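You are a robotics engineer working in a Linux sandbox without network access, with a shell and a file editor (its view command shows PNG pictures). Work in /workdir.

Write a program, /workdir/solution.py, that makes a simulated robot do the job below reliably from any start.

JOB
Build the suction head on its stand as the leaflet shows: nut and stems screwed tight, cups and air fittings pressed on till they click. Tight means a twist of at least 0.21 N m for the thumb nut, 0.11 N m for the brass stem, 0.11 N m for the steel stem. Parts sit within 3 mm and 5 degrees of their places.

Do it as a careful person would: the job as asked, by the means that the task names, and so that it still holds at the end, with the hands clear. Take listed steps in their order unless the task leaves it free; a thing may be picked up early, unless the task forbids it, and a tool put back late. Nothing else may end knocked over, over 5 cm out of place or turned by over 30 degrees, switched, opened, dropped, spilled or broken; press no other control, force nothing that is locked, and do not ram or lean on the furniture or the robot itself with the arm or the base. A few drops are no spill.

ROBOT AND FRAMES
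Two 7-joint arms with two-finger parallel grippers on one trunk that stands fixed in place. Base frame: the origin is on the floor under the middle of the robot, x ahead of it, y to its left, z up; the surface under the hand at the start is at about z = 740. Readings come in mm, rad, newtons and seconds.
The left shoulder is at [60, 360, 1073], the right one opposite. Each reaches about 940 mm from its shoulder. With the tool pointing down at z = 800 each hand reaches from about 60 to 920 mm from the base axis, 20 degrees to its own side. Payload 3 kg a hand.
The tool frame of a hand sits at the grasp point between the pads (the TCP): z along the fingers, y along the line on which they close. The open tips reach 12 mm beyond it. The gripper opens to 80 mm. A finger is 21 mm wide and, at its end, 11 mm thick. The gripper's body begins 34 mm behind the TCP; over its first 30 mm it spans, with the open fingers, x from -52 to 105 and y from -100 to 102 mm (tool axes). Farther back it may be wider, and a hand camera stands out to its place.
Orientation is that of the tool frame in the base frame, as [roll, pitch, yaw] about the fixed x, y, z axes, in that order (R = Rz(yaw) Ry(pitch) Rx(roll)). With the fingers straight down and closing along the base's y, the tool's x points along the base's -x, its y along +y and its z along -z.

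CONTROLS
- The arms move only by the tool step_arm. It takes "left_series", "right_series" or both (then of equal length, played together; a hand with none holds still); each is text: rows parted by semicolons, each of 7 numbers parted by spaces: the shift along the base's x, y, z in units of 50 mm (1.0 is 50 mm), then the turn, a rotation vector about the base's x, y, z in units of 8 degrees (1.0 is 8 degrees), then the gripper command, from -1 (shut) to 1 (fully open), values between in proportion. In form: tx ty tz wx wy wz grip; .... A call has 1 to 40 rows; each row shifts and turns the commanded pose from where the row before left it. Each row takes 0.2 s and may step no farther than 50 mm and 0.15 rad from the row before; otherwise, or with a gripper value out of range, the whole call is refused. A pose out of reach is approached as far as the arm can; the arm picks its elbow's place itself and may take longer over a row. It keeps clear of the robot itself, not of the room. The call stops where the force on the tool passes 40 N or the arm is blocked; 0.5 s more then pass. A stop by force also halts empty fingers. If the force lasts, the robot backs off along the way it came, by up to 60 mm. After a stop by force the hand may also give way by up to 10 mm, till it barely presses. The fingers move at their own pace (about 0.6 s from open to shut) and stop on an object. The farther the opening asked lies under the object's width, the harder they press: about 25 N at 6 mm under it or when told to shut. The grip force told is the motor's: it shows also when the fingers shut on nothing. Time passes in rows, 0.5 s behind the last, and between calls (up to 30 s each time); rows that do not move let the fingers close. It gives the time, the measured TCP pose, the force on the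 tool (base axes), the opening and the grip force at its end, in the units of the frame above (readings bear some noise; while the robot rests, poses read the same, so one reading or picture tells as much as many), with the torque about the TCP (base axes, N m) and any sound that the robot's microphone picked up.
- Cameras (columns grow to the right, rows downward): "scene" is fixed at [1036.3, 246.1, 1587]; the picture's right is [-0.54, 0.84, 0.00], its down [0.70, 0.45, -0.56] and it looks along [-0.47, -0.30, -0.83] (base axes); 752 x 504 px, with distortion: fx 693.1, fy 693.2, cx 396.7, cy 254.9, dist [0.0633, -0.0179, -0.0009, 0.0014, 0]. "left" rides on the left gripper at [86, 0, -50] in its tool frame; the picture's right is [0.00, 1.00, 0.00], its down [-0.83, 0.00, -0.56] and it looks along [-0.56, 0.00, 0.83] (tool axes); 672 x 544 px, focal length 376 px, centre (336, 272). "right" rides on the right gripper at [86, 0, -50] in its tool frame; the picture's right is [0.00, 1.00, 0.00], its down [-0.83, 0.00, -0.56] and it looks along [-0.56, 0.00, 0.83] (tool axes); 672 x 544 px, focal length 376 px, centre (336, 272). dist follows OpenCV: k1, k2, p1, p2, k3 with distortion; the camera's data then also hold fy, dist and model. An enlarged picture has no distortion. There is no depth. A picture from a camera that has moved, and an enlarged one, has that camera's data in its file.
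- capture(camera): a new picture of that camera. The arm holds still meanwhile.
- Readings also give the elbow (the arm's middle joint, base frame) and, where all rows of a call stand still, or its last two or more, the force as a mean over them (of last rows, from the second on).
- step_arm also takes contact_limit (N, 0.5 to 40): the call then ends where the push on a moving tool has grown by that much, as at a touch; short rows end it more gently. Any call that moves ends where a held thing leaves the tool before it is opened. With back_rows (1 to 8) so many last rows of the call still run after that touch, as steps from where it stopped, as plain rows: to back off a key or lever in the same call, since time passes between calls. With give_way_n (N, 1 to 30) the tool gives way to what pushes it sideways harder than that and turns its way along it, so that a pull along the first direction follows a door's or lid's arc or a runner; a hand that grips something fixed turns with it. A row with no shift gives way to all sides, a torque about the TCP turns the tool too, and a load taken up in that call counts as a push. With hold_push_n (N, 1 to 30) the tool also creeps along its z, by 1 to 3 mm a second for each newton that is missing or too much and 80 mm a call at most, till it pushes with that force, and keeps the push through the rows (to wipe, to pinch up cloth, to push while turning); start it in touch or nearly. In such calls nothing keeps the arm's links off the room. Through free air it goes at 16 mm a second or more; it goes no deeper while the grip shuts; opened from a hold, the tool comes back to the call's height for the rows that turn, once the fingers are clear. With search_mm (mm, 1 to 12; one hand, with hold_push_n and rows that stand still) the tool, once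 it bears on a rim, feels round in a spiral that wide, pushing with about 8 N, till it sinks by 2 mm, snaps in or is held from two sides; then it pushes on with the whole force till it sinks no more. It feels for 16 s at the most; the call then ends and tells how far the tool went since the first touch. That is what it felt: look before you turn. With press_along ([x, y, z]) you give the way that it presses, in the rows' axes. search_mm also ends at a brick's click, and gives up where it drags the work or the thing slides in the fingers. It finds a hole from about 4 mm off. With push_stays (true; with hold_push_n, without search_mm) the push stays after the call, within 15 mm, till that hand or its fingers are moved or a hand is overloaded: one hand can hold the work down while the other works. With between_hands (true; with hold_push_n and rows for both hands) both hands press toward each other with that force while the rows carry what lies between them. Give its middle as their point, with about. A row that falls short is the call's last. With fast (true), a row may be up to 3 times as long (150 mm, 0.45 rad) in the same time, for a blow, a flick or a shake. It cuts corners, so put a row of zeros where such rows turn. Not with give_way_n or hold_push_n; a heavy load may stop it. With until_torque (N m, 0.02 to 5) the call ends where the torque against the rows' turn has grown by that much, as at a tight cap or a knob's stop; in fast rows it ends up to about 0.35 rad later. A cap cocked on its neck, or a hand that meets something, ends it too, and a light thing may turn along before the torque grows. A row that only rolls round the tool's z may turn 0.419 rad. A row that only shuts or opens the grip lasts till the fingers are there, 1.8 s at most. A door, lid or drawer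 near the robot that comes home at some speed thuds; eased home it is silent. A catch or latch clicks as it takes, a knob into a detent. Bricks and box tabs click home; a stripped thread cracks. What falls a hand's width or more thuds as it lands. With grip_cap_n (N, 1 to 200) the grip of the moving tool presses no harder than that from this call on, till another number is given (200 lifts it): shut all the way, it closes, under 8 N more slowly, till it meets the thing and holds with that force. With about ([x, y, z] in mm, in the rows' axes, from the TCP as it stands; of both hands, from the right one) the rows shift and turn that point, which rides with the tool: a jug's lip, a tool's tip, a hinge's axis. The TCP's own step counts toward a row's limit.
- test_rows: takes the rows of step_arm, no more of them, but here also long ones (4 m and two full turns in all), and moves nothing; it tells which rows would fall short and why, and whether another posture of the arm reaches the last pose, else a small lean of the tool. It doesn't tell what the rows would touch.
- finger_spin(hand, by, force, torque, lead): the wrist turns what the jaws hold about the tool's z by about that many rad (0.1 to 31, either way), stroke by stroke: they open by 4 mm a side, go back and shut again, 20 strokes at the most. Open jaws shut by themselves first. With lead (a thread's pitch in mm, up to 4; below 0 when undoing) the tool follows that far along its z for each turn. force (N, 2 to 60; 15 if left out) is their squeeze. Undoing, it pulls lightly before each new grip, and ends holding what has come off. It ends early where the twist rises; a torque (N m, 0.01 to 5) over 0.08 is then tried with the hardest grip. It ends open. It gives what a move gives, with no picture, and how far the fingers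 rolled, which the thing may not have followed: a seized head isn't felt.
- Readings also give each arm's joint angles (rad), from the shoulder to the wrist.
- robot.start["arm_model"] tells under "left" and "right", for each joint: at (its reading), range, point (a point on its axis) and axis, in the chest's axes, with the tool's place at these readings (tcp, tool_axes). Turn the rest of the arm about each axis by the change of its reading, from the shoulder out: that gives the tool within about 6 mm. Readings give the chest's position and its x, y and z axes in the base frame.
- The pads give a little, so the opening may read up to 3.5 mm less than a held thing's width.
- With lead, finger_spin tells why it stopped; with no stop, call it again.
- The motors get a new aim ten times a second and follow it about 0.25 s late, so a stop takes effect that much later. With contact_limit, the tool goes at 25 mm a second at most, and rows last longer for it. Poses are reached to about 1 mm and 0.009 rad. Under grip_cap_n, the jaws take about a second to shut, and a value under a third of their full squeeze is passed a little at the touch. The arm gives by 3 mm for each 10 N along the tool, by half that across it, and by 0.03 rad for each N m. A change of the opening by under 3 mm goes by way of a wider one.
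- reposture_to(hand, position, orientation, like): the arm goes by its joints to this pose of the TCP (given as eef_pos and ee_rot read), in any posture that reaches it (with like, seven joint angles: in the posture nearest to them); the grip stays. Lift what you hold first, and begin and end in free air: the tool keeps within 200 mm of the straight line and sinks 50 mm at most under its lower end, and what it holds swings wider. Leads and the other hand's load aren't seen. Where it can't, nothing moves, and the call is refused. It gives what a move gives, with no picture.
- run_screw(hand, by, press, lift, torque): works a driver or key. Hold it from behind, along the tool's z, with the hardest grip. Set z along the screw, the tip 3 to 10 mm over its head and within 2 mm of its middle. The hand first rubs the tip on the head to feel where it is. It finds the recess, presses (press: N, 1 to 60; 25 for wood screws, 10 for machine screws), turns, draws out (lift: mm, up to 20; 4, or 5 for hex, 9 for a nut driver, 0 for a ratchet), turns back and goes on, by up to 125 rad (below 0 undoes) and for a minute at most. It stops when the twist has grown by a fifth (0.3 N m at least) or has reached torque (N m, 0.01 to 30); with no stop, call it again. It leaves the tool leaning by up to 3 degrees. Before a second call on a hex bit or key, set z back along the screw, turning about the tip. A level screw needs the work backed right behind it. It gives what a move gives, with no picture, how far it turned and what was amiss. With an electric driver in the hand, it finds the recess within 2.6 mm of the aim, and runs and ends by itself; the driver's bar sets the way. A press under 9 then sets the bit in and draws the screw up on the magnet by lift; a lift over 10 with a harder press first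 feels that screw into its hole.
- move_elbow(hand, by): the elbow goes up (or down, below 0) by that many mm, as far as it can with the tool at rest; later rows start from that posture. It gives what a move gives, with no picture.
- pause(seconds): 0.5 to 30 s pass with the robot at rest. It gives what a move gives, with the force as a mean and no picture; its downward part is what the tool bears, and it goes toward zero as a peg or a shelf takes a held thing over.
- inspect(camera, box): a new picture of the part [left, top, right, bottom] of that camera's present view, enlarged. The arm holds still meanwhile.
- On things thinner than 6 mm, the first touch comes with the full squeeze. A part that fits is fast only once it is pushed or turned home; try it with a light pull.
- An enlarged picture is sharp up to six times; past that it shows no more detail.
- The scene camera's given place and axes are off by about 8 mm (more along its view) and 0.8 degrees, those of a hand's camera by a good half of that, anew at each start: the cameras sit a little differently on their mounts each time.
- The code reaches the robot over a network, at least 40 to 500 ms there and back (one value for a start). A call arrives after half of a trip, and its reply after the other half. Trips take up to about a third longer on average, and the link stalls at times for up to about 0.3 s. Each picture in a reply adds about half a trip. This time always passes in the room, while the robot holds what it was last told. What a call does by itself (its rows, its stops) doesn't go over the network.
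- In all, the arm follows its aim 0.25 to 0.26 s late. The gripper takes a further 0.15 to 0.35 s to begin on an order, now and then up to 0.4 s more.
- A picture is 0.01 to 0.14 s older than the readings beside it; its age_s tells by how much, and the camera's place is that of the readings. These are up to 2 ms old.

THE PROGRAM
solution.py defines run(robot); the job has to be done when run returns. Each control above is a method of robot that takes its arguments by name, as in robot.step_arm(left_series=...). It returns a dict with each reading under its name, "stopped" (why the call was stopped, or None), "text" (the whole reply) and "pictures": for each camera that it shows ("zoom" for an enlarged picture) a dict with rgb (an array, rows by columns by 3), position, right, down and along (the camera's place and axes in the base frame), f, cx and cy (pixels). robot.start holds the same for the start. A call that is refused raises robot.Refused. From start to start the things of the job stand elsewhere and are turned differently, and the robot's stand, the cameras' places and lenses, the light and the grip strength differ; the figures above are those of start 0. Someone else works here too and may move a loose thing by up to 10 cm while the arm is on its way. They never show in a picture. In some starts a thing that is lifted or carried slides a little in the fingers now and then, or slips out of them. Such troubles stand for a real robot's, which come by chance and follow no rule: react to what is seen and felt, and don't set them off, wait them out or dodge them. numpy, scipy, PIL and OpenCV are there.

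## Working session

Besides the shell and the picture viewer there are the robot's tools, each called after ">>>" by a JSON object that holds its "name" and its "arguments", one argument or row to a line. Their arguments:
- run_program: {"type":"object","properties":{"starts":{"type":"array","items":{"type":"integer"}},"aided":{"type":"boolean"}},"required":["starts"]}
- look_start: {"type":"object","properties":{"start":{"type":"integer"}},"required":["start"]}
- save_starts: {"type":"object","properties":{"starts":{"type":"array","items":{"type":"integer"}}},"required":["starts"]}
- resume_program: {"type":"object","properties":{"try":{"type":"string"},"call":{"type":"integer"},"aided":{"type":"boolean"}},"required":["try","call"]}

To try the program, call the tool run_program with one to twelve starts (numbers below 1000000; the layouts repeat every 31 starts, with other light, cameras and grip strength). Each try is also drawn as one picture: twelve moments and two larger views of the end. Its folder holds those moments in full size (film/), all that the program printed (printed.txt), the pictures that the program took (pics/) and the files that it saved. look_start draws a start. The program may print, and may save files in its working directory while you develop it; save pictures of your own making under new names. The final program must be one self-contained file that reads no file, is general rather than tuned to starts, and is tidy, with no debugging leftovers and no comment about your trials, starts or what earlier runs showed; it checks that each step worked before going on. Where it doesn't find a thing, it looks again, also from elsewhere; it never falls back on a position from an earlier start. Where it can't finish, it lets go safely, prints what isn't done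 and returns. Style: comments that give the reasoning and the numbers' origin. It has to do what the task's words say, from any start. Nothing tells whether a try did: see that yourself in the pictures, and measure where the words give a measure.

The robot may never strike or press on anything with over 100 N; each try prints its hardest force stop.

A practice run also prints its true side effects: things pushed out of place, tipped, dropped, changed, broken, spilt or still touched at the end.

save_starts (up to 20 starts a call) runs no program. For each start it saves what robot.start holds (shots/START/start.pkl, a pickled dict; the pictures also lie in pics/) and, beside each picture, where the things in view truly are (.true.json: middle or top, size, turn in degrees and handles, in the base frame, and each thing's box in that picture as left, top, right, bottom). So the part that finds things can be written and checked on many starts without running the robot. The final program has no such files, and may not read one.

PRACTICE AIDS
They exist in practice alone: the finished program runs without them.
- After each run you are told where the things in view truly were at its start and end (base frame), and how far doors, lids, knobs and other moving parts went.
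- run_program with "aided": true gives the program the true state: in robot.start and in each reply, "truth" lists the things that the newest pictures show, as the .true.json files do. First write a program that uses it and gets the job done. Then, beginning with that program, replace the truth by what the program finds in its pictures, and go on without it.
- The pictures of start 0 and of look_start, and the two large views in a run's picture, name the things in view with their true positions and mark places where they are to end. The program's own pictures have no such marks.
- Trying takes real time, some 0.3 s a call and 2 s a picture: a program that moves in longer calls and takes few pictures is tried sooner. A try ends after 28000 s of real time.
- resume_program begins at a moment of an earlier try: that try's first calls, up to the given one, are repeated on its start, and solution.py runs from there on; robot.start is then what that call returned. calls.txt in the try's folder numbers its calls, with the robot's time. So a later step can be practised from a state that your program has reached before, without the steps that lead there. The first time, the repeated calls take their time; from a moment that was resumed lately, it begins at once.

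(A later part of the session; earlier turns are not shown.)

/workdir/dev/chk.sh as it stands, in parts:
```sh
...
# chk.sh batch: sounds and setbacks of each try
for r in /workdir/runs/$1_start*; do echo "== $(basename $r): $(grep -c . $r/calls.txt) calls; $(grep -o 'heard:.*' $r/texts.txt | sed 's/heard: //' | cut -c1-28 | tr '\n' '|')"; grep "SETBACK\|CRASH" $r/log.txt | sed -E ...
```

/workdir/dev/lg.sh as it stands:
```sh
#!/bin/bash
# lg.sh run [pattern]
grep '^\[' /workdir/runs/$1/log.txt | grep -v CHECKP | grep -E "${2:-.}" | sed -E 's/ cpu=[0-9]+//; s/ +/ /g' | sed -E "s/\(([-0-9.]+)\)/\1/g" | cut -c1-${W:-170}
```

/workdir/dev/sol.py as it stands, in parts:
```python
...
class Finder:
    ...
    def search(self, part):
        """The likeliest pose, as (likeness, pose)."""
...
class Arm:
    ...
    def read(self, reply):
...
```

```bash
cd /workdir && cat > dev/snaps.py <<'E'
import glob,re,collections
C=collections.Counter()
for r in sorted(glob.glob('/workdir/runs/0[34]*_start*')):
    try: t=open(r+'/texts.txt').read(); log=open(r+'/log.txt').read()
    except: continue
    if int(r.split('/')[-1][:3])<36: continue
    for blk in ('\n'+t).split('\n#')[1:]:
        h=re.findall('heard: (.*)',blk)
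        if h and ('snap' in h[0] or 'pop' in h[0]):
            L=blk.split('\n')[0];n=int(L.split()[0])
            kind=re.sub(r"'\w+_series': '[^']*',?",'',L.split(' ',1)[1])
            # which part
            m=[x for x in re.findall(r'\[(\d+) [^\]]*\] (?:CHECKPOINT holding|sight) (.*?)(?: \[|\n)',log) if int(x[0])<=n]
            part=m[-1][1].split()[-1] if m else '?'
            C[(part,h[0][:12],kind)]+=1
for k,v in sorted(C.items()): print(v,k)
E
python3 dev/snaps.py; grep -h "press " runs/04[2-4]_start*/log.txt | sed -E 's/ t=[0-9]+ cpu=[0-9]+//' | cut -c1-130 | awk '$3!=12' | head -40
```

```text
82 ('cup', 'snap', "step_arm { 'contact_limit': 5}")
49 ('cup', 'snap', "step_arm { 'hold_push_n': 12, 'press_along': [0, 0, -1]}")
13 ('cup', 'snap', "step_arm { 'hold_push_n': 8, 'search_mm': 3, 'press_along': [0, 0, -1]}")
3 ('fitting', 'pop', "step_arm { 'grip_cap_n': 200}")
97 ('fitting', 'snap', "step_arm { 'contact_limit': 5}")
3 ('fitting', 'snap', "step_arm { 'hold_push_n': 12, 'press_along': [0, 0, -1]}")
1 ('fitting', 'snap', "step_arm { 'hold_push_n': 30, 'press_along': [0, 0, -1]}")
28 ('fitting', 'snap', "step_arm { 'hold_push_n': 8, 'search_mm': 3, 'press_along': [0, 0, -1]}")
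[350] press 20 [0.51 2.58 4.87] [-3.63 -0.92 18.39] 31.500 None False
[351] press 30 [1.18 3.84 4.67] [-4.97 -0.59 28.67] 31.500 None False
[422] press 20 [ 3.17 -0.42 -1.54] [-5.75  4.29 19.05] 31.700 None False
[423] press 30 [ 3.46 -1.17 -1.93] [-7.66  4.5  28.83] 31.600 None False
[302] press 20 [ 2.89  0.54 -0.72] [-4.59  2.54 19.04] 22.000 None False
[303] press 30 [ 3.75 -0.4  -0.92] [-5.82  3.35 28.23] 22.000 None False
[261] press 20 [ 8.47 -0.15 -0.73] [-2.19  1.59 18.36] 31.000 None False
[262] press 30 [ 9.34 -0.62 -1.03] [-3.54  1.92 28.41] 31.000 None False
[408] press 20 [ 0.12  0.16 -0.54] [-6.67 -4.54 18.58] 13.000 None False
[409] press 30 [ 1.72  1.23 -6.15] [-6.32 -4.28 24.65] 13.200 None False
```

```bash
cd /workdir && grep -l "heard: pop" runs/03[6-9]_start*/texts.txt runs/04*_start*/texts.txt; for r in $(grep -l "heard: pop" runs/03[6-9]_start*/texts.txt runs/04*_start*/texts.txt); do d=$(basename $(dirname $r)); echo == $d; dev/lg.sh $d | grep -B6 -A3 "heard: pop" | cut -c1-150; done; grep -h "press 30.*True" runs/0[34]*/log.txt | head
```

```text
runs/037_start87/texts.txt
runs/037_start92/texts.txt
runs/044_start237/texts.txt
== 037_start87
[302 t=979] head [0.9 0.08 0. ] -0.014 -0.016 0.945
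[304 t=986] lower outer air fitting [0.35 0.32 9.6 ] [ 1.2 0.6 -0.9] True
[305 t=994] search [ 0.85 -2.98 1. ] [-0.17 -0.46 7.14] stopped in row 5 (left hand): it sank and bears again, or is held from two sides; the commande
[306 t=996] press 12 [ 0.95 -2.88 0.5 ] [-1.21 3.17 10.75] 12.900 None False
[307 t=998] press 20 [ 1.05 -2.98 0.4 ] [-3.34 4.75 18.71] 12.900 None False
[308 t=999] press 30 [ 1.15 -3.08 0.3 ] [-4.17 5.36 28.81] 12.900 None True
[309 t=1002] >> heard: pop
[313 t=1010] head [-1.61 -1.32 -0. ] -0.016 -0.044 0.325
[316 t=1017] centred [ 0.17 -1.13 0.32] [ 0.31 -0.2 0.19] 22.000
[321 t=1022] head [-1.36 -1.3 0. ] -0.016 0.004 0.569
== 037_start92
[372 t=1054] sight outer air fitting [1.07 0.76 0. ] -0.000 0.922 0.365
[375 t=1060] width 13.200 13.600 [-1.55 -0.41 0.1 ] 200
[379 t=1071] head [-0.2 -0.66 0. ] 0.018 0.019 0.960
[381 t=1077] lower outer air fitting [ 0.91 -0.88 7.01] [-0.1 0.9 0.9] True
[382 t=1084] search [1.51 0.32 0.91] [-0.28 0.56 7.18] stopped in row 5 (left hand): it sank and bears again, or is held from two sides; the commanded
[383 t=1086] press 12 [1.01 0.22 0.31] [-6.21 2.57 11.55] 13.300 None True
[384 t=1088] >> heard: pop
[388 t=1096] head [ 0.52 -0.07 0. ] 0.019 0.011 0.973
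[391 t=1102] centred [0.09 0.2 0.21] [-0.06 -0.29 0.44] 22.300
[396 t=1107] head [ 0.59 -0.09 0. ] 0.011 0.011 0.989
== 044_start237
[402 t=1173] sight inner air fitting [-0.1 -0.38 0. ] 0.000 0.957 0.581
[405 t=1179] width 13.000 13.600 [0.03 0.37 0.03] 200
[406 t=1180] lower inner air fitting [ 0. 0. -0.13] [0.3 0.1 0.3] True
[407 t=1182] press 12 [-0.21 -0.11 -0.13] [-3.91 -3.02 11.37] 13.000 None False
[408 t=1183] press 20 [ 0.12 0.16 -0.54] [-6.67 -4.54 18.58] 13.000 None False
[409 t=1185] press 30 [ 1.72 1.23 -6.15] [-6.32 -4.28 24.65] 13.200 None False
[410 t=1187] >> heard: pop
[411 t=1190] SETBACK the inner air fitting has come loose again
[417 t=1199] at seat? inner air fitting [0.2 0.12 0.89] 0.000 0.779 0.629
[419 t=1208] sight inner air fitting [ 0.11 -0.24 0. ] 0.000 0.949 0.584
[308 t=999 cpu=115] press 30 [ 1.15 -3.08  0.3 ] [-4.17  5.36 28.81] 12.900 None True
```

```bash
cd /workdir && cat > dev/slips.py <<'E'
import glob,re,numpy as np
for r in sorted(glob.glob('/workdir/runs/0[34]*_start*')):
    try: t=open(r+'/texts.txt').read(); log=open(r+'/log.txt').read()
    except: continue
    if int(r.split('/')[-1][:3])<33: continue
    B={int(b.split()[0]):b for b in ('\n'+t).split('\n#')[1:]}
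    for m in re.finditer(r'\[(\d+) [^\]]*\] SETBACK the (.*?) has slipped',log):
        n=int(m.group(1));name=m.group(2)
        k=next((k for k in range(n,n-4,-1) if 'left the tool' in B.get(k,'')),n-2)
        b=B.get(k,'');side='right' if 'right' in b.split('\n')[0] else 'left'
        p=re.search(side+r'_eef_pos: (\[.*?\])',b);p=np.array(eval(p.group(1))) if p else None
        f=None
        for q in re.finditer(r'\[(\d+) [^\]]*\] search '+name+r' ([0-9.]+) \[(.*?)\] ([0-9.]+)',log[m.end():]):
            if float(q.group(2))>0.3: f=np.array([float(x) for x in q.group(3).split()]);tl=q.group(4);break
        print(r.split('/')[-1],n,name,p,'rows',re.findall(r'x(\d+)',b.split('\n')[0]),re.findall(r'in row (\d+)',b), None if f is None or p is None else (round(float(np.linalg.norm((f-p)[:2]))),tl))
E
python3 dev/slips.py; ls -d runs/03[3-9]_* runs/04* | wc -l
```

```text
035_start41 78 spacer [868.7 -24.3 789.7] rows ['7'] ['5'] (1, '0.000')
036_start50 54 spacer [673.1 102.9 876. ] rows ['23'] ['21'] (89, '0.000')
036_start52 66 spacer [778.8 211.2 839.3] rows ['19'] ['16'] (56, '0.000')
036_start52 91 spacer [810.4 192.8 843.4] rows ['27'] ['10'] (49, '0.000')
036_start52 107 spacer [796.5 160.3 844.7] rows ['27'] ['11'] (36, '0.000')
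036_start58 87 outer air fitting [ 617.4 -110.2  820.2] rows ['11'] ['11'] (33, '1.476')
037_start83 54 spacer [757.5 236.8 819.4] rows ['19'] ['19'] (19, '0.000')
037_start83 70 spacer [670.1 105.3 874.9] rows ['23'] ['21'] (83, '0.000')
037_start88 124 washer [ 550.8 -166.   784.4] rows ['6'] ['5'] (2, '0.000')
038_start102 81 spacer [740.9 -95.4 834.7] rows ['25'] ['8'] (29, '0.000')
038_start119 99 tool arm [ 712.4 -144.   792.4] rows ['6'] ['5'] (77, '0.000')
038_start91 203 tool arm [660.5 -63.9 767.2] rows ['6'] ['2'] (123, '0.000')
038_start95 123 tool arm [ 815.6 -138.5  803.9] rows ['6'] ['6'] (68, '0.000')
038_start95 163 washer [602.5 -88.8 797.5] rows ['6'] ['6'] (2, '0.000')
039_start136 54 spacer [698.8  99.9 872.9] rows ['28'] ['21'] (57, '0.000')
042_start141 206 brass stem [538.3  -3.1 882.8] rows ['7'] ['7'] (152, '1.563')
042_start147 315 washer [521.8 173.2 844.2] rows ['30'] ['8'] (110, '1.479')
043_start197 81 spacer [500.3 -13.4 842.4] rows ['16'] ['10'] (99, '0.000')
043_start206 97 tool arm [ 764.7 -195.5  789. ] rows ['6'] ['5'] (47, '0.000')
043_start209 337 inner air fitting [582.5  89.8 914.5] rows ['23'] ['18'] (121, '3.136')
044_start195 185 thumb nut [ 6.348e+02 -6.000e-01  8.883e+02] rows ['6'] ['6'] (173, '3.126')
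044_start195 230 thumb nut [745.  -99.2 835.3] rows ['22'] ['16'] None
044_start237 344 outer air fitting [508.8  44.3 814.6] rows ['6'] ['5'] (6, '0.000')
044_start240 151 washer [524.4 183.8 807.5] rows ['6'] [] (5, '0.000')
044_start246 246 washer [578.1 -96.7 840. ] rows ['8'] ['7'] (55, '0.000')
89
```

```bash
cd /workdir && for r in runs/039_* runs/04[2-4]_* runs/037_start87 runs/037_start92; do echo -n "$(basename $r) "; grep "at seat?" $r/log.txt | tail -4 | sed -E 's/.*\[([^]]*)\] .*/\1/' | awk '{printf "%s ", $3}'; echo; done | paste - - | column -t
```

```text
bash: column: command not found
```

```bash
cd /workdir && for r in runs/039_* runs/04[2-4]_* runs/037_start87 runs/037_start92; do echo -n "$(basename $r) "; grep "at seat?" $r/log.txt | grep -E "cup|fitting" | tail -4 | sed -E 's/.*\[([^]]*)\] .*/\1/' | awk '{printf "%s ", $3}'; echo; done | paste - -
```

```text
039_start125 -2. -1.8 -0.54 -0.57 	039_start126 -0.96 -0.9 0.32 0.5 
039_start127 -1.55 -1.6 -0.42 -0.06 	039_start128 -0.53 -0.37 1.6 1.64 
039_start129 -1.03 -0.98 0.52 0.55 	039_start131 -1.42 -1.45 -0.29 -0.3 
039_start133 -1.78 -1.51 -0.49 -0.3 	039_start134 -1.16 -0.97 -0.38 -0.14 
039_start136 	039_start137 -1.11 -0.92 -0.11 0.18 
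039_start139 -0.68 -0.3 1.54 1.24 	039_start150 -1.17 -0.82 0.24 -0.01 
042_start124 	042_start130 -1.37 -1. -0.12 0.18 
042_start132 -0.46 -0.47 1.79 1.68 	042_start138 -1.01 -0.97 0.22 0.02 
042_start141 -0.71 -0.43 0.46 0.96 	042_start142 -1.57 -1.61 -0.33 -0.41 
042_start147 	042_start148 -1.03 -0.9 0.15 0.28 
042_start152 -0.96 -0.87 0.71 0.24 	042_start153 -0.47 -0.39 1.07 0.62 
042_start167 -0.84 -0.63 0.37 0.71 	042_start173 -1.18 -1.15 -0.1 0.18 
043_start186 -1.44 -1.44 0.07 0.11 	043_start192 -0.92 -0.93 0.06 0.26 
043_start197 -1.52 -1.23 -0.77 0.08 	043_start198 -1.41 -1.22 -0.28 0.01 
043_start202 -0.73 0.02 2.08 1.62 	043_start205 -0.95 -1.03 0.59 0.54 
043_start206 -1.1 -0.93 0.32 0.4 	043_start207 -0.89 -0.84 0.22 0.18 
043_start208 -0.97 -0.72 0.64 0.4 	043_start209 -1.58 -1.45 -0.85 -0.62 
043_start211 -1.09 -1.34 0.24 -0. 	043_start215 -1.59 -1.02 -0.47 0.26 
044_start187 -1.29 -1.19 0.19 0.13 	044_start189 -1.84 -1.81 -0.49 -0.27 
044_start190 -1.14 -0.9 0.46 0.48 	044_start191 -1.34 -1.32 0.11 -0.06 
044_start195 	044_start199 -1.19 -1.01 0.17 0.37 
044_start200 -1.24 -1.02 -0.02 -0.04 	044_start213 -0.99 -1.01 0.03 0.36 
044_start216 -1.03 -0.97 0.25 0.19 	044_start237 -0.92 -0.63 0.69 0.21 
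044_start240 -1.44 -1.51 -0.3 -0.29 	044_start246 -1.18 -0.54 0.22 0.48 
037_start87 -1.35 -1.17 -0.19 1.27 	037_start92 -1.1 0.5 0.09 1.52 
```

```bash
cd /workdir && cat dev/ed.py; head -5 runs/044_start237/calls.txt | cut -c1-200; cat runs/044_start237/printed.txt | head; cat src/00_head.py src/10_geometry.py
```

```text
import glob,atexit,sys
S={f:open(f).read() for f in glob.glob('/workdir/src/*.py')};bad=[]
def sub(*w):
    a,b=w[-2:];hits=[f for f in S for _ in range(S[f].count(a))]
    if len(hits)!=1: bad.append((len(hits),a[:80]));return
    S[hits[0]]=S[hits[0]].replace(a,b,1)
@atexit.register
def save():
    if bad: print('EDIT FAILED, nothing written',bad);return
    for f in S: open(f,'w').write(S[f])
1 0.8 s step_arm
2 2.0 s step_arm
3 3.1 s step_arm
4 5.5 s step_arm
5 5.5 s inspect
The suction head is built.
"""Builds the suction head on its stand."""

import collections
import functools
import itertools
import re

import cv2
import numpy as np
from scipy import ndimage
from scipy.spatial.transform import Rotation

# ---------------------------------------------------------------------------
# Geometry: poses and solids. Lengths are mm, angles rad, forces N.
# ---------------------------------------------------------------------------

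UP = np.array([0.0, 0.0, 1.0])
note = checkpoint = lambda *words: None  # DEV


class Setback(Exception):
    """A step didn't work; it may be tried anew."""

    weight = 1


class Lost(Setback):
    """The whole bench was searched in vain; there is little point in doing that often."""

    weight = 5


class Obstructed(Setback):
    """Something was felt where nothing was known to be."""


class NoWay(Setback):
    """A hand can't get to where it was to go."""


def turn(vector):
    """Rotation matrix of a rotation vector."""
    return cv2.Rodrigues(np.asarray(vector, float).reshape(3, 1))[0]


def turn_of(matrix):
    """Rotation vector of a rotation matrix."""
    return Rotation.from_matrix(matrix).as_rotvec()


def unit(vector):
    vector = np.asarray(vector, float)
    return vector / np.maximum(np.linalg.norm(vector, axis=-1, keepdims=True), 1e-9)


def length(vector):
    return float(np.linalg.norm(vector))


def level(angle):
    """The horizontal direction at this angle from the base's x."""
    return np.array([np.cos(angle), np.sin(angle), 0.0])


def bearing(vector):
    return float(np.arctan2(vector[1], vector[0]))


def wrap(angle, period=2 * np.pi):
    return (angle + period / 2) % period - period / 2


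def angle_between(a, b):
    return float(np.arccos(np.clip(unit(a) @ unit(b), -1, 1)))


def swing(a, b):
    """The shortest rotation that takes direction a to direction b."""
    axis = np.cross(a, b)
    if length(axis) < 1e-9:
        axis = np.cross(a, [0.6, 0.8, 0.1])
    return turn(unit(axis) * angle_between(a, b))


class Pose:
    """A place p and axes R (as columns)."""

    def __init__(self, p=(0, 0, 0), R=None):
        self.p = np.array(p, float)
        self.R = np.eye(3) if R is None else np.array(R, float)

    def __matmul__(self, other):
        return Pose(self.p + self.R @ other.p, self.R @ other.R)

    def inverse(self):
        return Pose(-self.R.T @ self.p, self.R.T)

    def out(self, points):
        return np.asarray(points, float) @ self.R.T + self.p

    def into(self, points):
        return (np.asarray(points, float) - self.p) @ self.R

    def shifted(self, by):
        return Pose(self.p + by, self.R)

    def raised(self, by):
        return Pose(self.p + UP * by, self.R)

    def turned(self, vector, about=None):
        about = self.p if about is None else about
        R = turn(vector)
        return Pose(about + R @ (self.p - about), R @ self.R)

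    def toward(self, other, share):
        return Pose(self.p + (other.p - self.p) * share,
                    turn(turn_of(other.R @ self.R.T) * share) @ self.R)

    @property
    def axis(self):
        return self.R[:, 2]

    @property
    def yaw(self):
        return bearing(self.R[:, 0])

    @property
    def tilt(self):
        return angle_between(self.axis, UP)

    @property
    def lying(self):
        return abs(self.axis[2]) < 0.6


def upright(p, yaw=0.0):
    return Pose(p, turn(UP * yaw))


def circle(radius, centre, spacing=1.5):
    """Points and tangents round a level circle."""
    count = int(np.clip(2 * np.pi * radius / spacing, 14, 72))
    a = np.arange(count) * 2 * np.pi / count
    c, s, zero = np.cos(a), np.sin(a), np.zeros(count)
    return np.c_[c, s, zero] * radius + centre, np.c_[-s, c, zero]


def segment(a, b, spacing=1.5):
    """Points and tangents along a straight edge, its ends left out."""
    a, b = np.array(a, float), np.array(b, float)
    count = int(np.clip(length(b - a) / spacing, 1, 36))
    share = (np.arange(count)[:, None] + 0.5) / count
    return a + (b - a) * share, np.tile(unit(b - a), (count, 1))


def joined(pieces):
    return tuple(np.concatenate(column) for column in zip(*pieces))


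class Lathe:
    """A turned solid. Its outline runs from the axis at the bottom to the axis at the top, as
    (radius, height, colour of the face that begins there)."""

    CELL, RIM = 0.2, 14.0

    def __init__(self, outline, at=(0, 0), smooth=()):
        self.rh = np.array([point[:2] for point in outline], float)
        self.colours = [point[2] for point in outline[:-1]]
        self.at = np.array([at[0], at[1], 0.0])
        self.rings = [circle(r, self.at + UP * h) for k, (r, h) in enumerate(self.rh)
                      if r > 0 and k not in smooth]
        self.low = np.array([0.0, self.rh[:, 1].min() - self.RIM])
        self.high = self.rh.max(0) + self.RIM
        r, h = np.meshgrid(*(np.arange(a, b + self.CELL, self.CELL) for a, b in zip(self.low, self.high)),
                           indexing="ij")
        gap, inside = np.full(r.shape, np.inf), np.zeros(r.shape, bool)
        for (r0, h0), (r1, h1) in zip(self.rh, self.rh[1:]):
            share = np.clip(((r - r0) * (r1 - r0) + (h - h0) * (h1 - h0))
                            / ((r1 - r0) ** 2 + (h1 - h0) ** 2), 0, 1)
            gap = np.minimum(gap, np.hypot(r - r0 - share * (r1 - r0), h - h0 - share * (h1 - h0)))
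            if h0 != h1:
                inside ^= ((h0 > h) != (h1 > h)) & (r < r0 + (h - h0) * (r1 - r0) / (h1 - h0))
        self.field = np.where(inside, -gap, gap).astype(np.float32)

    def distance(self, points):
        r = np.hypot(points[..., 0] - self.at[0], points[..., 1] - self.at[1])
        h = points[..., 2]
        rc, hc = np.minimum(r, self.high[0]), np.clip(h, self.low[1], self.high[1])
        near = self.field[(rc / self.CELL + 0.5).astype(int), ((hc - self.low[1]) / self.CELL + 0.5).astype(int)]
        return near + np.hypot(r - rc, h - hc)

    def edges(self, eye):
        """Its rings, and the lines where each face turns away from the eye."""
        pieces, eye = list(self.rings), eye - self.at
        for (r0, h0), (r1, h1) in zip(self.rh, self.rh[1:]):
            if abs(h1 - h0) > 1.4:
                cosine = (r0 + (r1 - r0) / (h1 - h0) * (eye[2] - h0)) / max(np.hypot(*eye[:2]), 1e-6)
                for side in (-1, 1) if abs(cosine) < 0.95 else ():
                    way = level(bearing(eye) + side * np.arccos(cosine))
                    pieces.append(segment(self.at + way * r0 + UP * h0, self.at + way * r1 + UP * h1))
        return joined(pieces)

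    def skin(self, spacing):
        points, colours = [], []
        for a, b, colour in zip(self.rh, self.rh[1:], self.colours):
            for r, h, _ in segment([*a, 0], [*b, 0], spacing)[0]:
                count = max(3, int(2 * np.pi * r / spacing))
                angles = np.arange(count) * 2 * np.pi / count + h
                points += [self.at + level(angle) * r + UP * h for angle in angles]
                colours += [colour] * count
        return np.array(points), np.array(colours)


class Slab:
    """A convex outline (counter-clockwise) drawn out from one height to another."""

    def __init__(self, outline, bottom, top, colour):
        self.corners = np.array(outline, float)
        self.bottom, self.top, self.colour = bottom, top, colour
        sides = np.roll(self.corners, -1, 0) - self.corners
        self.normals = unit(np.c_[sides[:, 1], -sides[:, 0]])
        self.offsets = (self.normals * self.corners).sum(1)
        self.lines = joined([segment([*a, z], [*(a + side), z], 3) for z in (bottom, top)
                             for a, side in zip(self.corners, sides)]
                            + [segment([*a, bottom], [*a, top], 3) for a in self.corners if len(sides) == 4])

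    def distance(self, points):
        across = (points[..., :2] @ self.normals.T - self.offsets).max(-1)
        along = np.maximum(self.bottom - points[..., 2], points[..., 2] - self.top)
        return np.minimum(np.maximum(across, along), 0) + np.hypot(np.maximum(across, 0), np.maximum(along, 0))

    def edges(self, eye):
        return self.lines

    def skin(self, spacing):
        low, high = self.corners.min(0), self.corners.max(0)
        grid = np.stack(np.meshgrid(*(np.arange(a + spacing / 2, b, spacing) for a, b in zip(low, high))), -1)
        grid = grid[(grid @ self.normals.T - self.offsets).max(-1) < -1]
        points = [np.c_[grid, np.full(len(grid), z)] for z in (self.bottom, self.top)]
        for z in segment([0, 0, self.bottom], [0, 0, self.top], spacing)[0][:, 2]:
            points += [segment([*a, z], [*b, z], spacing)[0]
                       for a, b in zip(self.corners, np.roll(self.corners, -1, 0))]
        points = np.concatenate(points)
        return points, np.array([self.colour] * len(points))


class Moved:
    """A solid set at a pose within its shape."""

    def __init__(self, solid, pose):
        self.solid, self.pose = solid, pose

    def distance(self, points):
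        return self.solid.distance(self.pose.into(points))

    def edges(self, eye):
        points, tangents = self.solid.edges(self.pose.into(eye))
        return self.pose.out(points), tangents @ self.pose.R.T

    def skin(self, spacing):
        points, colours = self.solid.skin(spacing)
        return self.pose.out(points), colours


def box(x0, x1, y0, y1, bottom, top, colour="any"):
    return Slab([(x0, y0), (x1, y0), (x1, y1), (x0, y1)], bottom, top, colour)


def peg(radius, bottom, top, at, tip=1.5):
    """A steel pin with a tapered tip."""
    return Lathe([(0, bottom, "any"), (radius, bottom, "any"), (radius, top - tip, "any"),
                  (radius - 0.7 * tip, top, "any"), (0, top)], at, smooth=(2,))


class Shape:
    """Solids that belong together, and the mouths of holes in them as (radius, x, y, z)."""

    def __init__(self, solids, holes=(), spacing=4.0):
        self.solids = solids
        self.holes = [circle(hole[0], np.array(hole[1:], float), 1.0) for hole in holes]
        points, colours = joined([solid.skin(spacing) for solid in solids])
        outer = self.distance(points) > -0.3
        self.points, self.colours = points[outer], colours[outer]
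        self.cloud = np.concatenate([self.points, self.edges(UP * 1e6)[0]])
        self.middle = (self.cloud.min(0) + self.cloud.max(0)) / 2
        self.radius = np.linalg.norm(self.cloud - self.middle, axis=1).max() + 1
        self.round = len(solids) == 1 and isinstance(solids[0], Lathe) and not any(hole[1] or hole[2] for hole in holes)
        self.looks = {}

    def distance(self, points):
        return np.min([solid.distance(points) for solid in self.solids], axis=0)

    def edges(self, eye):
        return joined([solid.edges(eye) for solid in self.solids] + self.holes)

    def look(self, eye):
        """A sample of the edges (points, tangents) and of the faces (points, colours) that show from about there.
        It is kept, for directions 4 degrees apart, as a search asks for it many times."""
        way = eye - self.middle
        spin = bearing(way) * self.round
        key = (round((bearing(way) - spin) / 0.07), round(angle_between(way, UP) / 0.07), round(4 * np.log(length(way))))
        if key not in self.looks:
            eye = self.middle + turn(UP * key[0] * 0.07) @ turn([0, key[1] * 0.07, 0]) @ UP * np.exp(key[2] / 4)
            self.looks[key] = []
            for points, more in (self.edges(eye), (self.points, self.colours)):
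                seen = np.flatnonzero(~Thing(self, Pose()).hides(points, eye))
                seen = seen[::1 + len(seen) // 130]
                self.looks[key] += [points[seen], more[seen]]
        points, tangents, faces, colours = self.looks[key]
        back = turn(UP * spin).T
        return points @ back, tangents @ back, faces @ back, colours


class Thing:
    """A shape at a pose."""

    def __init__(self, shape, pose):
        self.shape, self.pose = shape, pose

    @property
    def middle(self):
        return self.pose.out(self.shape.middle)

    @property
    def cloud(self):
        return self.pose.out(self.shape.cloud)

    def distance(self, points):
        return self.shape.distance(self.pose.into(points))

    def gap(self, points):
        """Least distance to any of the points; only those near the thing are tried."""
        rough = np.linalg.norm(points - self.middle, axis=-1) - self.shape.radius
        near = rough < 30
        return float(self.distance(points[near]).min()) if near.any() else float(rough.min(initial=1e3))

    def hides(self, points, eye):
        """Which of the points the thing hides from the eye: their sight lines are walked."""
        ways = unit(eye - points)
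        along = ((self.middle - points) * ways).sum(1)
        half = self.shape.radius ** 2 - ((self.middle - points) ** 2).sum(1) + along ** 2
        half = np.sqrt(np.maximum(half, 0))
        begin = np.maximum(along - half, 0.5)
        end = np.minimum(along + half, np.linalg.norm(eye - points, axis=1))
        hidden = np.zeros(len(points), bool)
        walking = np.flatnonzero(begin < end)
        while len(walking):
            gap = self.distance(points[walking] + ways[walking] * begin[walking, None])
            hidden[walking] = gap < -0.25
            begin[walking] += np.maximum(gap, 0.8)
            walking = walking[~hidden[walking] & (begin[walking] < end[walking])]
        return hidden


def in_sight(points, eye, things):
    seen = np.ones(len(points), bool)
    for thing in things:
        seen[seen] = ~thing.hides(points[seen], eye)
    return seen
```

```bash
cd /workdir && cat src/20_shapes.py src/25_parts.py src/30_vision.py
```

```text
# ---------------------------------------------------------------------------
# The things of the job, as measured on the things themselves. z = 0 is each one's foot.
# ---------------------------------------------------------------------------

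def one_colour(colour, outline, **options):
    return Lathe([(r, h, colour) for r, h in outline], **options)


def both_faces(height, holes):
    return [(r, x, y, z) for r, x, y in holes for z in (0, height)]


def stem_shape(colour, thread, knurl, barb):
    """Thread, knurled body, spring, collar and the barb that takes a cup."""
    return Shape([Lathe([(0, 0, colour), (thread, 0, colour), (thread, 7.7, colour), (knurl, 7.7, colour),
                         (knurl, 30.2, colour), (5.0, 30.2, "any"), (5.0, 46.2, colour), (7.4, 46.2, colour),
                         (7.4, 52.7, colour), (barb, 52.7, colour), (barb, 58.0, colour),
                         (barb - 1.3, 60.3, colour), (0, 60.3)], smooth=(5, 6, 10))], spacing=3)


def cup_shape(colour, neck, fold, waist, lip, floor):
    """Neck, one fold of bellows, and the lip with its hollow."""
    return Shape([one_colour(colour, [(0, 0), (neck, 0), (neck, 11.3), (fold, 15.3), (waist, 19.5), (lip, 24.7),
                                      (lip, 25.6), (lip - 1, 25.6), (floor, 20.2), (0, 20.2)], smooth=(5, 7, 8))],
                 [(2.0, 0, 0, 20.2), (neck - 4, 0, 0, 0)], spacing=3)


def arm_outline():
    """Round a hub of radius 27 and, 166 mm on, a tip of radius 14."""
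    side = np.arccos((27 - 14) / 166)
    return ([(level(a) * 14)[:2] + (166, 0) for a in np.linspace(-side, side, 11)]
            + [(level(a) * 27)[:2] for a in np.linspace(side, 2 * np.pi - side, 19)])


PIN_RADIUS = 18.0  # the stand's pins, the flange's dowels and their holes all lie on this circle
SEAT_TOP = 30.0
STAND = Shape([
    box(-53.7, 198.9, -44.8, 44.8, 0, 9.6, "slate"),
    one_colour("orange", [(0, 9.6), (31.85, 9.6), (31.85, SEAT_TOP - 1.2), (30.4, SEAT_TOP), (0, SEAT_TOP)]),
    peg(2.95, SEAT_TOP, 38, (PIN_RADIUS, 0)), peg(2.95, SEAT_TOP, 38, (-PIN_RADIUS, 0)),
    box(134.8, 158.4, -11.9, 11.9, 9.6, 61.8, "pale")],
    [(1.95, x, y, 14.3) for x in (-42.3, 187.5) for y in (-33, 33)], spacing=7)
TRAY_TOP = 16.0
TRAY_ON_BENCH = Pose([219.6, 139.9, 0])  # the tray is bolted down beside the stand
WALL = 590.0  # the wall behind the bench, along the stand's y
TRAY = Shape([box(-87.2, 87.2, -55, 55, 0, TRAY_TOP, "grey"),
              peg(1.8, TRAY_TOP, 24, (-60, -30), 1), peg(1.8, TRAY_TOP, 24, (0, -30), 1),
              peg(4.3, TRAY_TOP, 20, (-30, 0), 0.8), peg(4.3, TRAY_TOP, 20, (30, 0), 0.8)],
             [(7, -60, 30, TRAY_TOP), (5.2, 0, 30, TRAY_TOP), (5.2, 60, 30, TRAY_TOP), (5.2, 60, -30, TRAY_TOP)],
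             spacing=7)
FLANGE = Shape([one_colour("blue", [(0, 0), (27.9, 0), (27.9, 17.8), (0, 17.8)]), peg(3.9, 17.8, 64, (0, 0)),
                peg(2.5, 17.8, 42, (0, PIN_RADIUS), 2), peg(2.5, 17.8, 42, (0, -PIN_RADIUS), 2)],
               [(3.3, x, 0, 0) for x in (-PIN_RADIUS, PIN_RADIUS)])
SPACER = Shape([one_colour("black", [(0, 0), (25.9, 0), (25.9, 13.8), (0, 13.8)])],
               both_faces(13.8, [(4.5, 0, 0), (3.0, 0, PIN_RADIUS), (3.0, 0, -PIN_RADIUS)]))
# The tool arm is 10 mm thick; the edges that show are those under its chamfers.
ARM = Shape([Slab(arm_outline(), 0, 9.5, "pale")],
            both_faces(9.5, [(4.5, 0, 0), (3.0, 0, PIN_RADIUS), (3.0, 0, -PIN_RADIUS),
                             (4.5, 52, 0), (6.3, 90, 0), (4.5, 128, 0), (4.5, 166, 0)]), spacing=5)
WASHER = Shape([one_colour("steel", [(0, 0), (15.9, 0), (15.9, 7.7), (0, 7.7)])],
               both_faces(7.7, [(4.6, 0, 0)]), spacing=3)
NUT = Shape([one_colour("red", [(0, 0), (10, 0), (10, 7), (14.6, 7), (14.6, 19), (0, 19)])],
            both_faces(19, [(4.2, 0, 0)]), spacing=3)
BRASS_STEM = stem_shape("brass", 5.8, 10.8, 3.9)
STEEL_STEM = stem_shape("steel", 3.8, 8.8, 2.9)
BLACK_CUP = cup_shape("black", 8.0, 14.3, 9.3, 16.9, 4.0)
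ORANGE_CUP = cup_shape("orange", 7.0, 10.0, 6.5, 11.9, 5.5)
FITTING = Shape([Lathe([(0, 0, "brass"), (3.9, 0, "brass"), (3.9, 8, "black"), (6.8, 8, "black"),
                        (6.8, 25, "black"), (4.4, 25, "any"), (4.4, 27.1, "blue"), (6.9, 27.1, "blue"),
                        (6.9, 29.1, "blue"), (0, 29.1)], smooth=(5, 6))], [(3.0, 0, 0, 29.1)], spacing=2.5)
# The leaflet's board leans back from its lower edge (the x axis) over a foot that lies on the mat.
LEAFLET = Shape([Moved(box(-210, 210, 0, 297, -3, 0, "pale"), Pose(R=turn([np.radians(63), 0, 0]))),
                 box(-210, 210, 6, 193, 0, 1, "any")], spacing=12)

# The hand in the tool frame, as seen and as felt with a pin: boxes (x0, x1, y0, y1, z0, z1) and a rim round each.
# A finger is drawn with its pad's face at y = 0. The body bulges in two balls; the last three are its plug and camera.
FINGER_BOXES = [(-10.5, 10.5, 0, 12.5, 4, 12, 0), (-10.5, 10.5, 0, 16.5, -5.5, 4, 0),
                (-10.5, 10.5, 5, 21, -23, -5.5, 0), (-10.5, 10.5, 11, 31, -34, -23, 0)]
BODY_BOXES = [(-31.5, 31.5, -102, 102, -134, -34.3, 0), (-6, 6, 51, 51, -86, -86, 54), (0, 0, 0, 0, -215, -130, 48),
              (-52, -31, -16, 16, -80, -41.5, 0), (31, 80, -10, 10, -96, -66, 0), (76, 110, -13, 13, -81, -44, 0)]
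FINGER = Shape([box(*corners[:6]) for corners in FINGER_BOXES], spacing=8)
LENS = Pose([86, 0, -50], [[0, -0.8266, -0.5628], [1, 0, 0], [0, -0.5628, 0.8266]])


def fingers(tool, width):
    return [Thing(FINGER, tool @ upright([0, side * width / 2, 0], np.pi * (side < 0))) for side in (1, -1)]


class Hand:
    """The hand's room at one opening. It is the same on both sides of its xz plane, so one side stands for both."""

    def __init__(self, width):
        boxes = np.array(BODY_BOXES + FINGER_BOXES, np.float32)
        spans, self.rims = boxes[:, :6].reshape(-1, 3, 2), boxes[:, 6]
        spans[len(BODY_BOXES):, 1] += width / 2
        self.centres, self.halves = spans.mean(2), (spans[..., 1] - spans[..., 0]) / 2

    def gap(self, tool, points, most):
        """From the nearest of the points, told up to the given distance."""
        local = tool.into(points).astype(np.float32)
        local[:, 1] = np.abs(local[:, 1])
        local = local[(local[:, 2] < 12 + most) & (local[:, 1] < 105 + most) & (np.abs(local[:, 0] - 29) < 82 + most)]
        x, y, z = (np.abs(local[:, k] - self.centres[:, k, None]) - self.halves[:, k, None] for k in range(3))
        outside = np.sqrt(np.maximum(x, 0) ** 2 + np.maximum(y, 0) ** 2 + np.maximum(z, 0) ** 2)
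        inside = np.minimum(np.maximum(np.maximum(x, y), z), 0)
        return float((outside + inside - self.rims[:, None]).min(initial=most))

    def lowest(self, tool, fingers_only=False):
        up = tool.R[2] * [1, -np.sign(tool.R[2, 1]), 1]
        heights = self.centres @ up - self.halves @ np.abs(up) - self.rims
        return tool.p[2] + float(heights[len(BODY_BOXES) * fingers_only:].min())


class Part(Thing):
    """A loose part. Its pose is None while it isn't known.

    seat: where its foot belongs, from the middle of the stand's seat at table height.
    cue: the colour by which it is spotted, and that patch's height and size.
    sure: the likeness that only the part itself reaches; it is lower for parts with faint edges.
    bands: where it can be gripped, best first, as (x, lowest point of the pads on it, width);
        those that begin below 0 are for when it is upside down.
    entry: how far it goes on or in, and how much of that it has to be screwed or pressed.
    period: the turn about its axis after which it is the same again; 0 for any turn.
    topples: the tilts (degrees) at which it can lie, other than upright.
    twist: how tight it is to be screwed (N m). clicks: it is pressed on."""

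    def __init__(self, name, shape, seat, cue, sure, bands, entry, period=0.0, topples=(), twist=None, clicks=False):
        super().__init__(shape, None)
        self.name, self.seat, self.cue, self.sure, self.bands = name, Pose(seat), cue, sure, bands
        (self.entry, self.driven), self.period, self.topples = entry, period, np.radians(topples)
        self.twist, self.clicks = twist, clicks
        # Let go at less than this tilt, it drops onto its foot: 0.6 of the angle at which it would tip over.
        self.leeway = 0.6 * np.arctan2(np.abs(shape.cloud[shape.cloud[:, 2] < 0.1, 1]).max(), shape.middle[2])
        self.done = False
        self.clicked = False  # heard since it was last lifted
        self.doubted = False  # it has clicked, but then seemed to stand too high
        self.stuck = False  # no grip was found when it was to be set aside
        self.lifted = False  # it has been in a hand
        self.uncertain = False  # what was found may be something else
        self.examined = False  # seen from close by and from several sides since it was last moved
        self.last_place = None  # where to look first once it is lost
        self.misses = []  # places where it was expected, and at which tilt, but not seen

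    def forget(self):
        if self.pose:
            self.last_place, self.pose = self.middle, None
        self.done = self.examined = False

    def miss(self):
        self.misses.append((self.middle, self.pose.tilt))
        self.forget()

    def skewed(self, skew):
        """Its pose once fingers that shut at an angle to it have turned it where it lies."""
        return self.pose.turned(UP * skew, self.pose.out(UP * self.bands[0][1]))

    def resting(self, spot, yaw, tilt=0.0):
        """Its pose with its middle over a spot and its lowest point at the spot's height."""
        axes = turn(UP * yaw) @ turn([0, tilt, 0])
        middle = axes @ self.shape.middle
        return Pose(spot - [middle[0], middle[1], (self.shape.cloud @ axes[2]).min()], axes)

    def poses(self, spot, tilts):
        """All the ways it can be turned at those tilts, in steps of 12 to 20 degrees."""
        level_yaws = np.arange(0, self.period, 0.2) if self.period else [0.0]
        return [self.resting(spot, yaw, tilt) for tilt in tilts
                for yaw in (np.arange(18) * np.pi / 9 if 0 < tilt < 3.1 else level_yaws)]


def parts_of_the_job():
    """In the leaflet's order. Each lies on the one before; threads and spigots go into the arm, 72 mm up."""
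    # The tool arm balances at x = 67; it tapers, so the pads meet it with their edge nearer to the hub.
    along_arm = [(x, 1.3, 55.7 - 0.157 * x) for x in (67, 77, 57, 88, 46)]
    fitting = dict(shape=FITTING, cue=("blue", 28, 12), sure=0.42, entry=(8, 1.5), topples=(90, 180), clicks=True,
                   bands=[(0, 14, 13.6), (0, 18, 13.6), (0, 10, 13.6), (0, 21, 13.6), (0, -1, 13.6)])
    return [
        Part("tool flange", FLANGE, (0, 0, 30), ("blue", 14, 50), 0.48,
             [(0, 26, 7.8), (0, 37, 7.8), (0, 46, 7.8), (0, 2.5, 55.8)], (8, 0), period=np.pi, topples=(90, 118)),
        Part("spacer", SPACER, (0, 0, 48), ("black", 10, 46), 0.48, [(0, 2.5, 51.8), (0, 7, 51.8)], (46, 0),
             period=np.pi, topples=(90,)),
        Part("tool arm", ARM, (0, 0, 62), ("pale", 10, 40), 0.48, along_arm, (32, 0), period=2 * np.pi),
        Part("washer", WASHER, (0, 0, 72), ("steel", 7, 28), 0.52, [(0, 1.3, 31.8)], (22, 0), topples=(90,)),
        Part("thumb nut", NUT, (0, 0, 80), ("red", 15, 26), 0.55,
             [(0, 7.5, 29.2), (0, 11, 29.2), (0, -6, 29.2), (0, -9, 29.2)], (13.5, 7), topples=(90, 180, 57), twist=0.21),
        Part("brass stem", BRASS_STEM, (90, 0, 64.3), ("brass", 15, 22), 0.44,
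             [(0, 19.5, 21.6), (0, 15, 21.6), (0, 23, 21.6), (0, 10, 21.6)], (7.5, 3.3), topples=(90,), twist=0.11),
        Part("steel stem", STEEL_STEM, (166, 0, 64.3), ("steel", 52, 15), 0.47,
             [(0, 19.5, 17.6), (0, 15, 17.6), (0, 23, 17.6), (0, 10, 17.6)], (7.5, 3.3), topples=(90,), twist=0.11),
        Part("black cup", BLACK_CUP, (90, 0, 117), ("black", 18, 26), 0.53,
             [(0, 13, 33.8), (0, 18, 33.8), (0, -3, 28.6), (0, -6, 28.6)], (7.6, 4), topples=(68, 180), clicks=True),
        Part("orange cup", ORANGE_CUP, (166, 0, 117), ("orange", 17, 20), 0.53,
             [(0, 13, 23.8), (0, 18, 23.8), (0, -3, 20), (0, -6, 20)], (7.6, 4), topples=(80, 180), clicks=True),
        Part("inner air fitting", seat=(52, 0, 64), **fitting),
        Part("outer air fitting", seat=(128, 0, 64), **fitting)]


# ---------------------------------------------------------------------------
# Vision: models are laid over the pictures and moved till their edges meet those seen.
# ---------------------------------------------------------------------------

class Camera:
    """What is learnt about one camera: how it really sits on its mount, and its colour cast."""

    def __init__(self):
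        self.error, self.cast, self.known = Pose(), None, False
        self.shift, self.slopes, self.gaps = np.zeros(4), 0.03 * np.diag([1, 1, 1, 0.2]), np.zeros(4)

    def compare(self, told, expected):
        """The place told with a picture isn't quite where the tool's reading puts it: it is off by about 1 mm,
        always the same way, and by up to 5 mm along the view. Least squares tell the two apart."""
        if not self.known:
            self.slopes, self.gaps = np.r_[self.slopes, np.c_[np.eye(3), told.axis]], np.r_[self.gaps, expected - told.p]
            self.shift = np.linalg.lstsq(self.slopes, self.gaps, rcond=None)[0]

    def on_mount(self, told):
        return told.shifted(self.shift[:3] + self.shift[3] * told.axis)

    def balance(self, views):
        """Takes the colour cast from the mat. False if too little of that shows."""
        colours = [colour for colour in (mat_colour(view.rgb) for view in views) if colour is not None]
        if colours:
            self.cast = np.median(colours, axis=0)
        return bool(colours)


class View:
    """One picture and the place it was taken from."""

    def __init__(self, picture, camera, screens=()):
        u, _, v = np.linalg.svd(np.column_stack([picture[key] for key in ("right", "down", "along")]))
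        self.told = Pose(picture["position"], u @ v)
        self.camera, self.screens = camera, list(screens)
        self.f = float(picture["f"])
        self.centre = np.array([picture["cx"], picture["cy"]], float) - 0.5
        self.rgb = cv2.GaussianBlur(picture["rgb"].astype(np.float32), (0, 0), 0.8)
        self.size = np.array(self.rgb.shape[1::-1])
        self.sketches = {}

    @property
    def pose(self):
        return self.camera.on_mount(self.told) @ self.camera.error

    @property
    def tool(self):
        return self.camera.on_mount(self.told) @ LENS.inverse()

    def pixels(self, points):
        local = self.pose.into(points)
        return local[..., :2] / np.maximum(local[..., 2:], 1e-3) * self.f + self.centre

    def holds(self, pixels, margin=2):
        return ((pixels >= margin) & (pixels <= self.size - 1 - margin)).all(-1)

    def scale(self, point):
        """Pixels to the mm at a point."""
        return self.f / max(self.pose.into(point)[2], 1.0)

    def outline(self, thing, others=(), screened=True):
        """The thing's edge points that this view should show, their pixels, and the edges' normals there."""
        eye = self.pose.p
        points, tangents = thing.shape.edges(thing.pose.into(eye))
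        points, tangents = thing.pose.out(points), tangents @ thing.pose.R.T
        pixels = self.pixels(points)
        keep = self.holds(pixels)
        keep[keep] = in_sight(points[keep], eye, [thing, *others, *self.screens * screened])
        return points[keep], pixels[keep], self.normals(points[keep], tangents[keep])

    def normals(self, points, tangents):
        return unit(self.pixels(points + 0.2 * tangents) - self.pixels(points))[:, ::-1] * [1, -1]


def mosaic(tiles):
    """One picture from two rows of two. The exposure differs between pictures, so it is matched at the seams."""
    def below(upper, lower):
        return np.concatenate([upper, lower * np.median((upper[-1] + 1) / (lower[0] + 1))])

    rows = [below(*(tile["rgb"].swapaxes(0, 1).astype(np.float32) for tile in row)).swapaxes(0, 1) for row in tiles]
    return dict(tiles[0][0], rgb=np.ascontiguousarray(below(*rows)))


def sample(image, pixels):
    """An image's values at a 2-d array of pixel positions."""
    return cv2.remap(image, pixels.astype(np.float32), None, cv2.INTER_LINEAR, borderMode=cv2.BORDER_REPLICATE)


def edge_offsets(view, pixels, normals, reach):
    """How far along each normal (pixels) the nearest clear edge lies, and how clear it is (0 to 1)."""
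    steps = np.arange(-np.ceil(reach) - 2, np.ceil(reach) + 2.1)
    lines = pixels[:, None] + normals[:, None] * steps[:, None]
    along = (normals[:, ::-1] * [1, -1])[:, None]
    profile = sum(sample(view.rgb, lines + along * side) for side in (-2, -1, 0, 1, 2)) / 5
    slope = np.linalg.norm(profile[:, 2:] - profile[:, :-2], axis=2)
    # Contrast counts against the brightness round it, so that black on dark grey is an edge too.
    contrast = slope / (profile[:, 1:-1].mean(2) + 30)
    clear = contrast / (contrast + 0.1)
    peaks = (slope[:, 1:-1] >= slope[:, :-2]) & (slope[:, 1:-1] >= slope[:, 2:])
    best = (peaks * clear[:, 1:-1] * np.exp(-0.7 * (steps[2:-2] / reach) ** 2)).argmax(1) + 1
    rows = np.arange(len(best))
    a, b, c = slope[rows, best - 1], slope[rows, best], slope[rows, best + 1]
    fraction = np.clip(0.5 * (a - c) / np.minimum(a - 2 * b + c, -1e-6), -0.5, 0.5)
    return steps[1:-1][best] + fraction, np.where(peaks[rows, best - 1] & (b > 3), clear[rows, best], 0)


def fit(thing, views, freedom, reaches=(2.0, 1.2, 0.8, 0.5, 0.4), others=(), cameras=(), axes=np.eye(3)):
    """Moves a thing (and corrects the cameras named) till its edges lie on the pictures' edges.

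    freedom: how far the thing may plausibly be off, as mm along and rad about the axes.
    reaches: how far (mm) an edge is looked for, round by round.
    Returns the share of its edges that were found in the pictures."""
    first, count, share = thing.pose, 6 + 6 * len(cameras), 0.0
    pivot = thing.shape.middle
    # A hand camera's mount is off by about 5 mm and 0.5 degrees (task sheet).
    stiffness = np.diag(1 / np.maximum(np.r_[freedom, ([6.0] * 3 + [0.012] * 3) * len(cameras)], 1e-4) ** 2)
    stiffness[:6, :6] = np.kron(np.eye(2), axes) @ stiffness[:6, :6] @ np.kron(np.eye(2), axes).T
    for reach in reaches:
        rows, gaps, weights, widths, total = [], [], [], [], 0
        for view in views:
            points, pixels, normals = view.outline(thing, others)
            if len(points) < 6:
                continue
            scale, pose = view.scale(thing.middle), view.pose
            width = max(reach * scale, 2.0)
            offsets, clear = edge_offsets(view, pixels, normals, width)
            local = pose.into(points)
            slope = np.c_[normals, -(normals * local[:, :2]).sum(1) / local[:, 2]] * (view.f / local[:, 2:])
            outer = slope @ pose.R.T
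            row = np.zeros((len(points), count))
            row[:, :6] = np.c_[outer, np.cross(points - thing.middle, outer)]
            if view.camera in cameras:
                k = 6 + 6 * cameras.index(view.camera)
                row[:, k:k + 6] = np.c_[-slope, np.cross(slope, local)]
            # Neighbouring edge points err together, so each counts as good to 0.4 mm plus a pixel only.
            rows.append(row)
            gaps.append(offsets)
            weights.append(clear / (0.4 * scale + 1) ** 2)
            widths.append(np.full(len(points), width))
            total += len(points)
        if not rows:
            return 0.0
        rows, gaps, weights, widths = map(np.concatenate, (rows, gaps, weights, widths))
        drift = np.concatenate([thing.middle - first.out(pivot), turn_of(thing.pose.R @ first.R.T)]
                               + [np.r_[camera.error.p, turn_of(camera.error.R)] for camera in cameras])
        step = np.zeros(count)
        for tightness in (1.0, 1.5, 2.0, 2.5):
            trust = weights / (1 + (tightness * (gaps - rows @ step) / widths) ** 2) ** 2
            step = np.linalg.solve((rows.T * trust) @ rows + stiffness,
                                   (rows.T * trust) @ gaps - stiffness @ drift)
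        thing.pose = thing.pose.turned(step[3:6], thing.middle).shifted(step[:3])
        for k, camera in enumerate(cameras, 1):
            camera.error = camera.error @ Pose(step[6 * k:6 * k + 3], turn(step[6 * k + 3:6 * k + 6]))
        share = float(((weights > 0) & (np.abs(gaps - rows @ step) < 0.75 * widths)).sum() / total)
    return share
```

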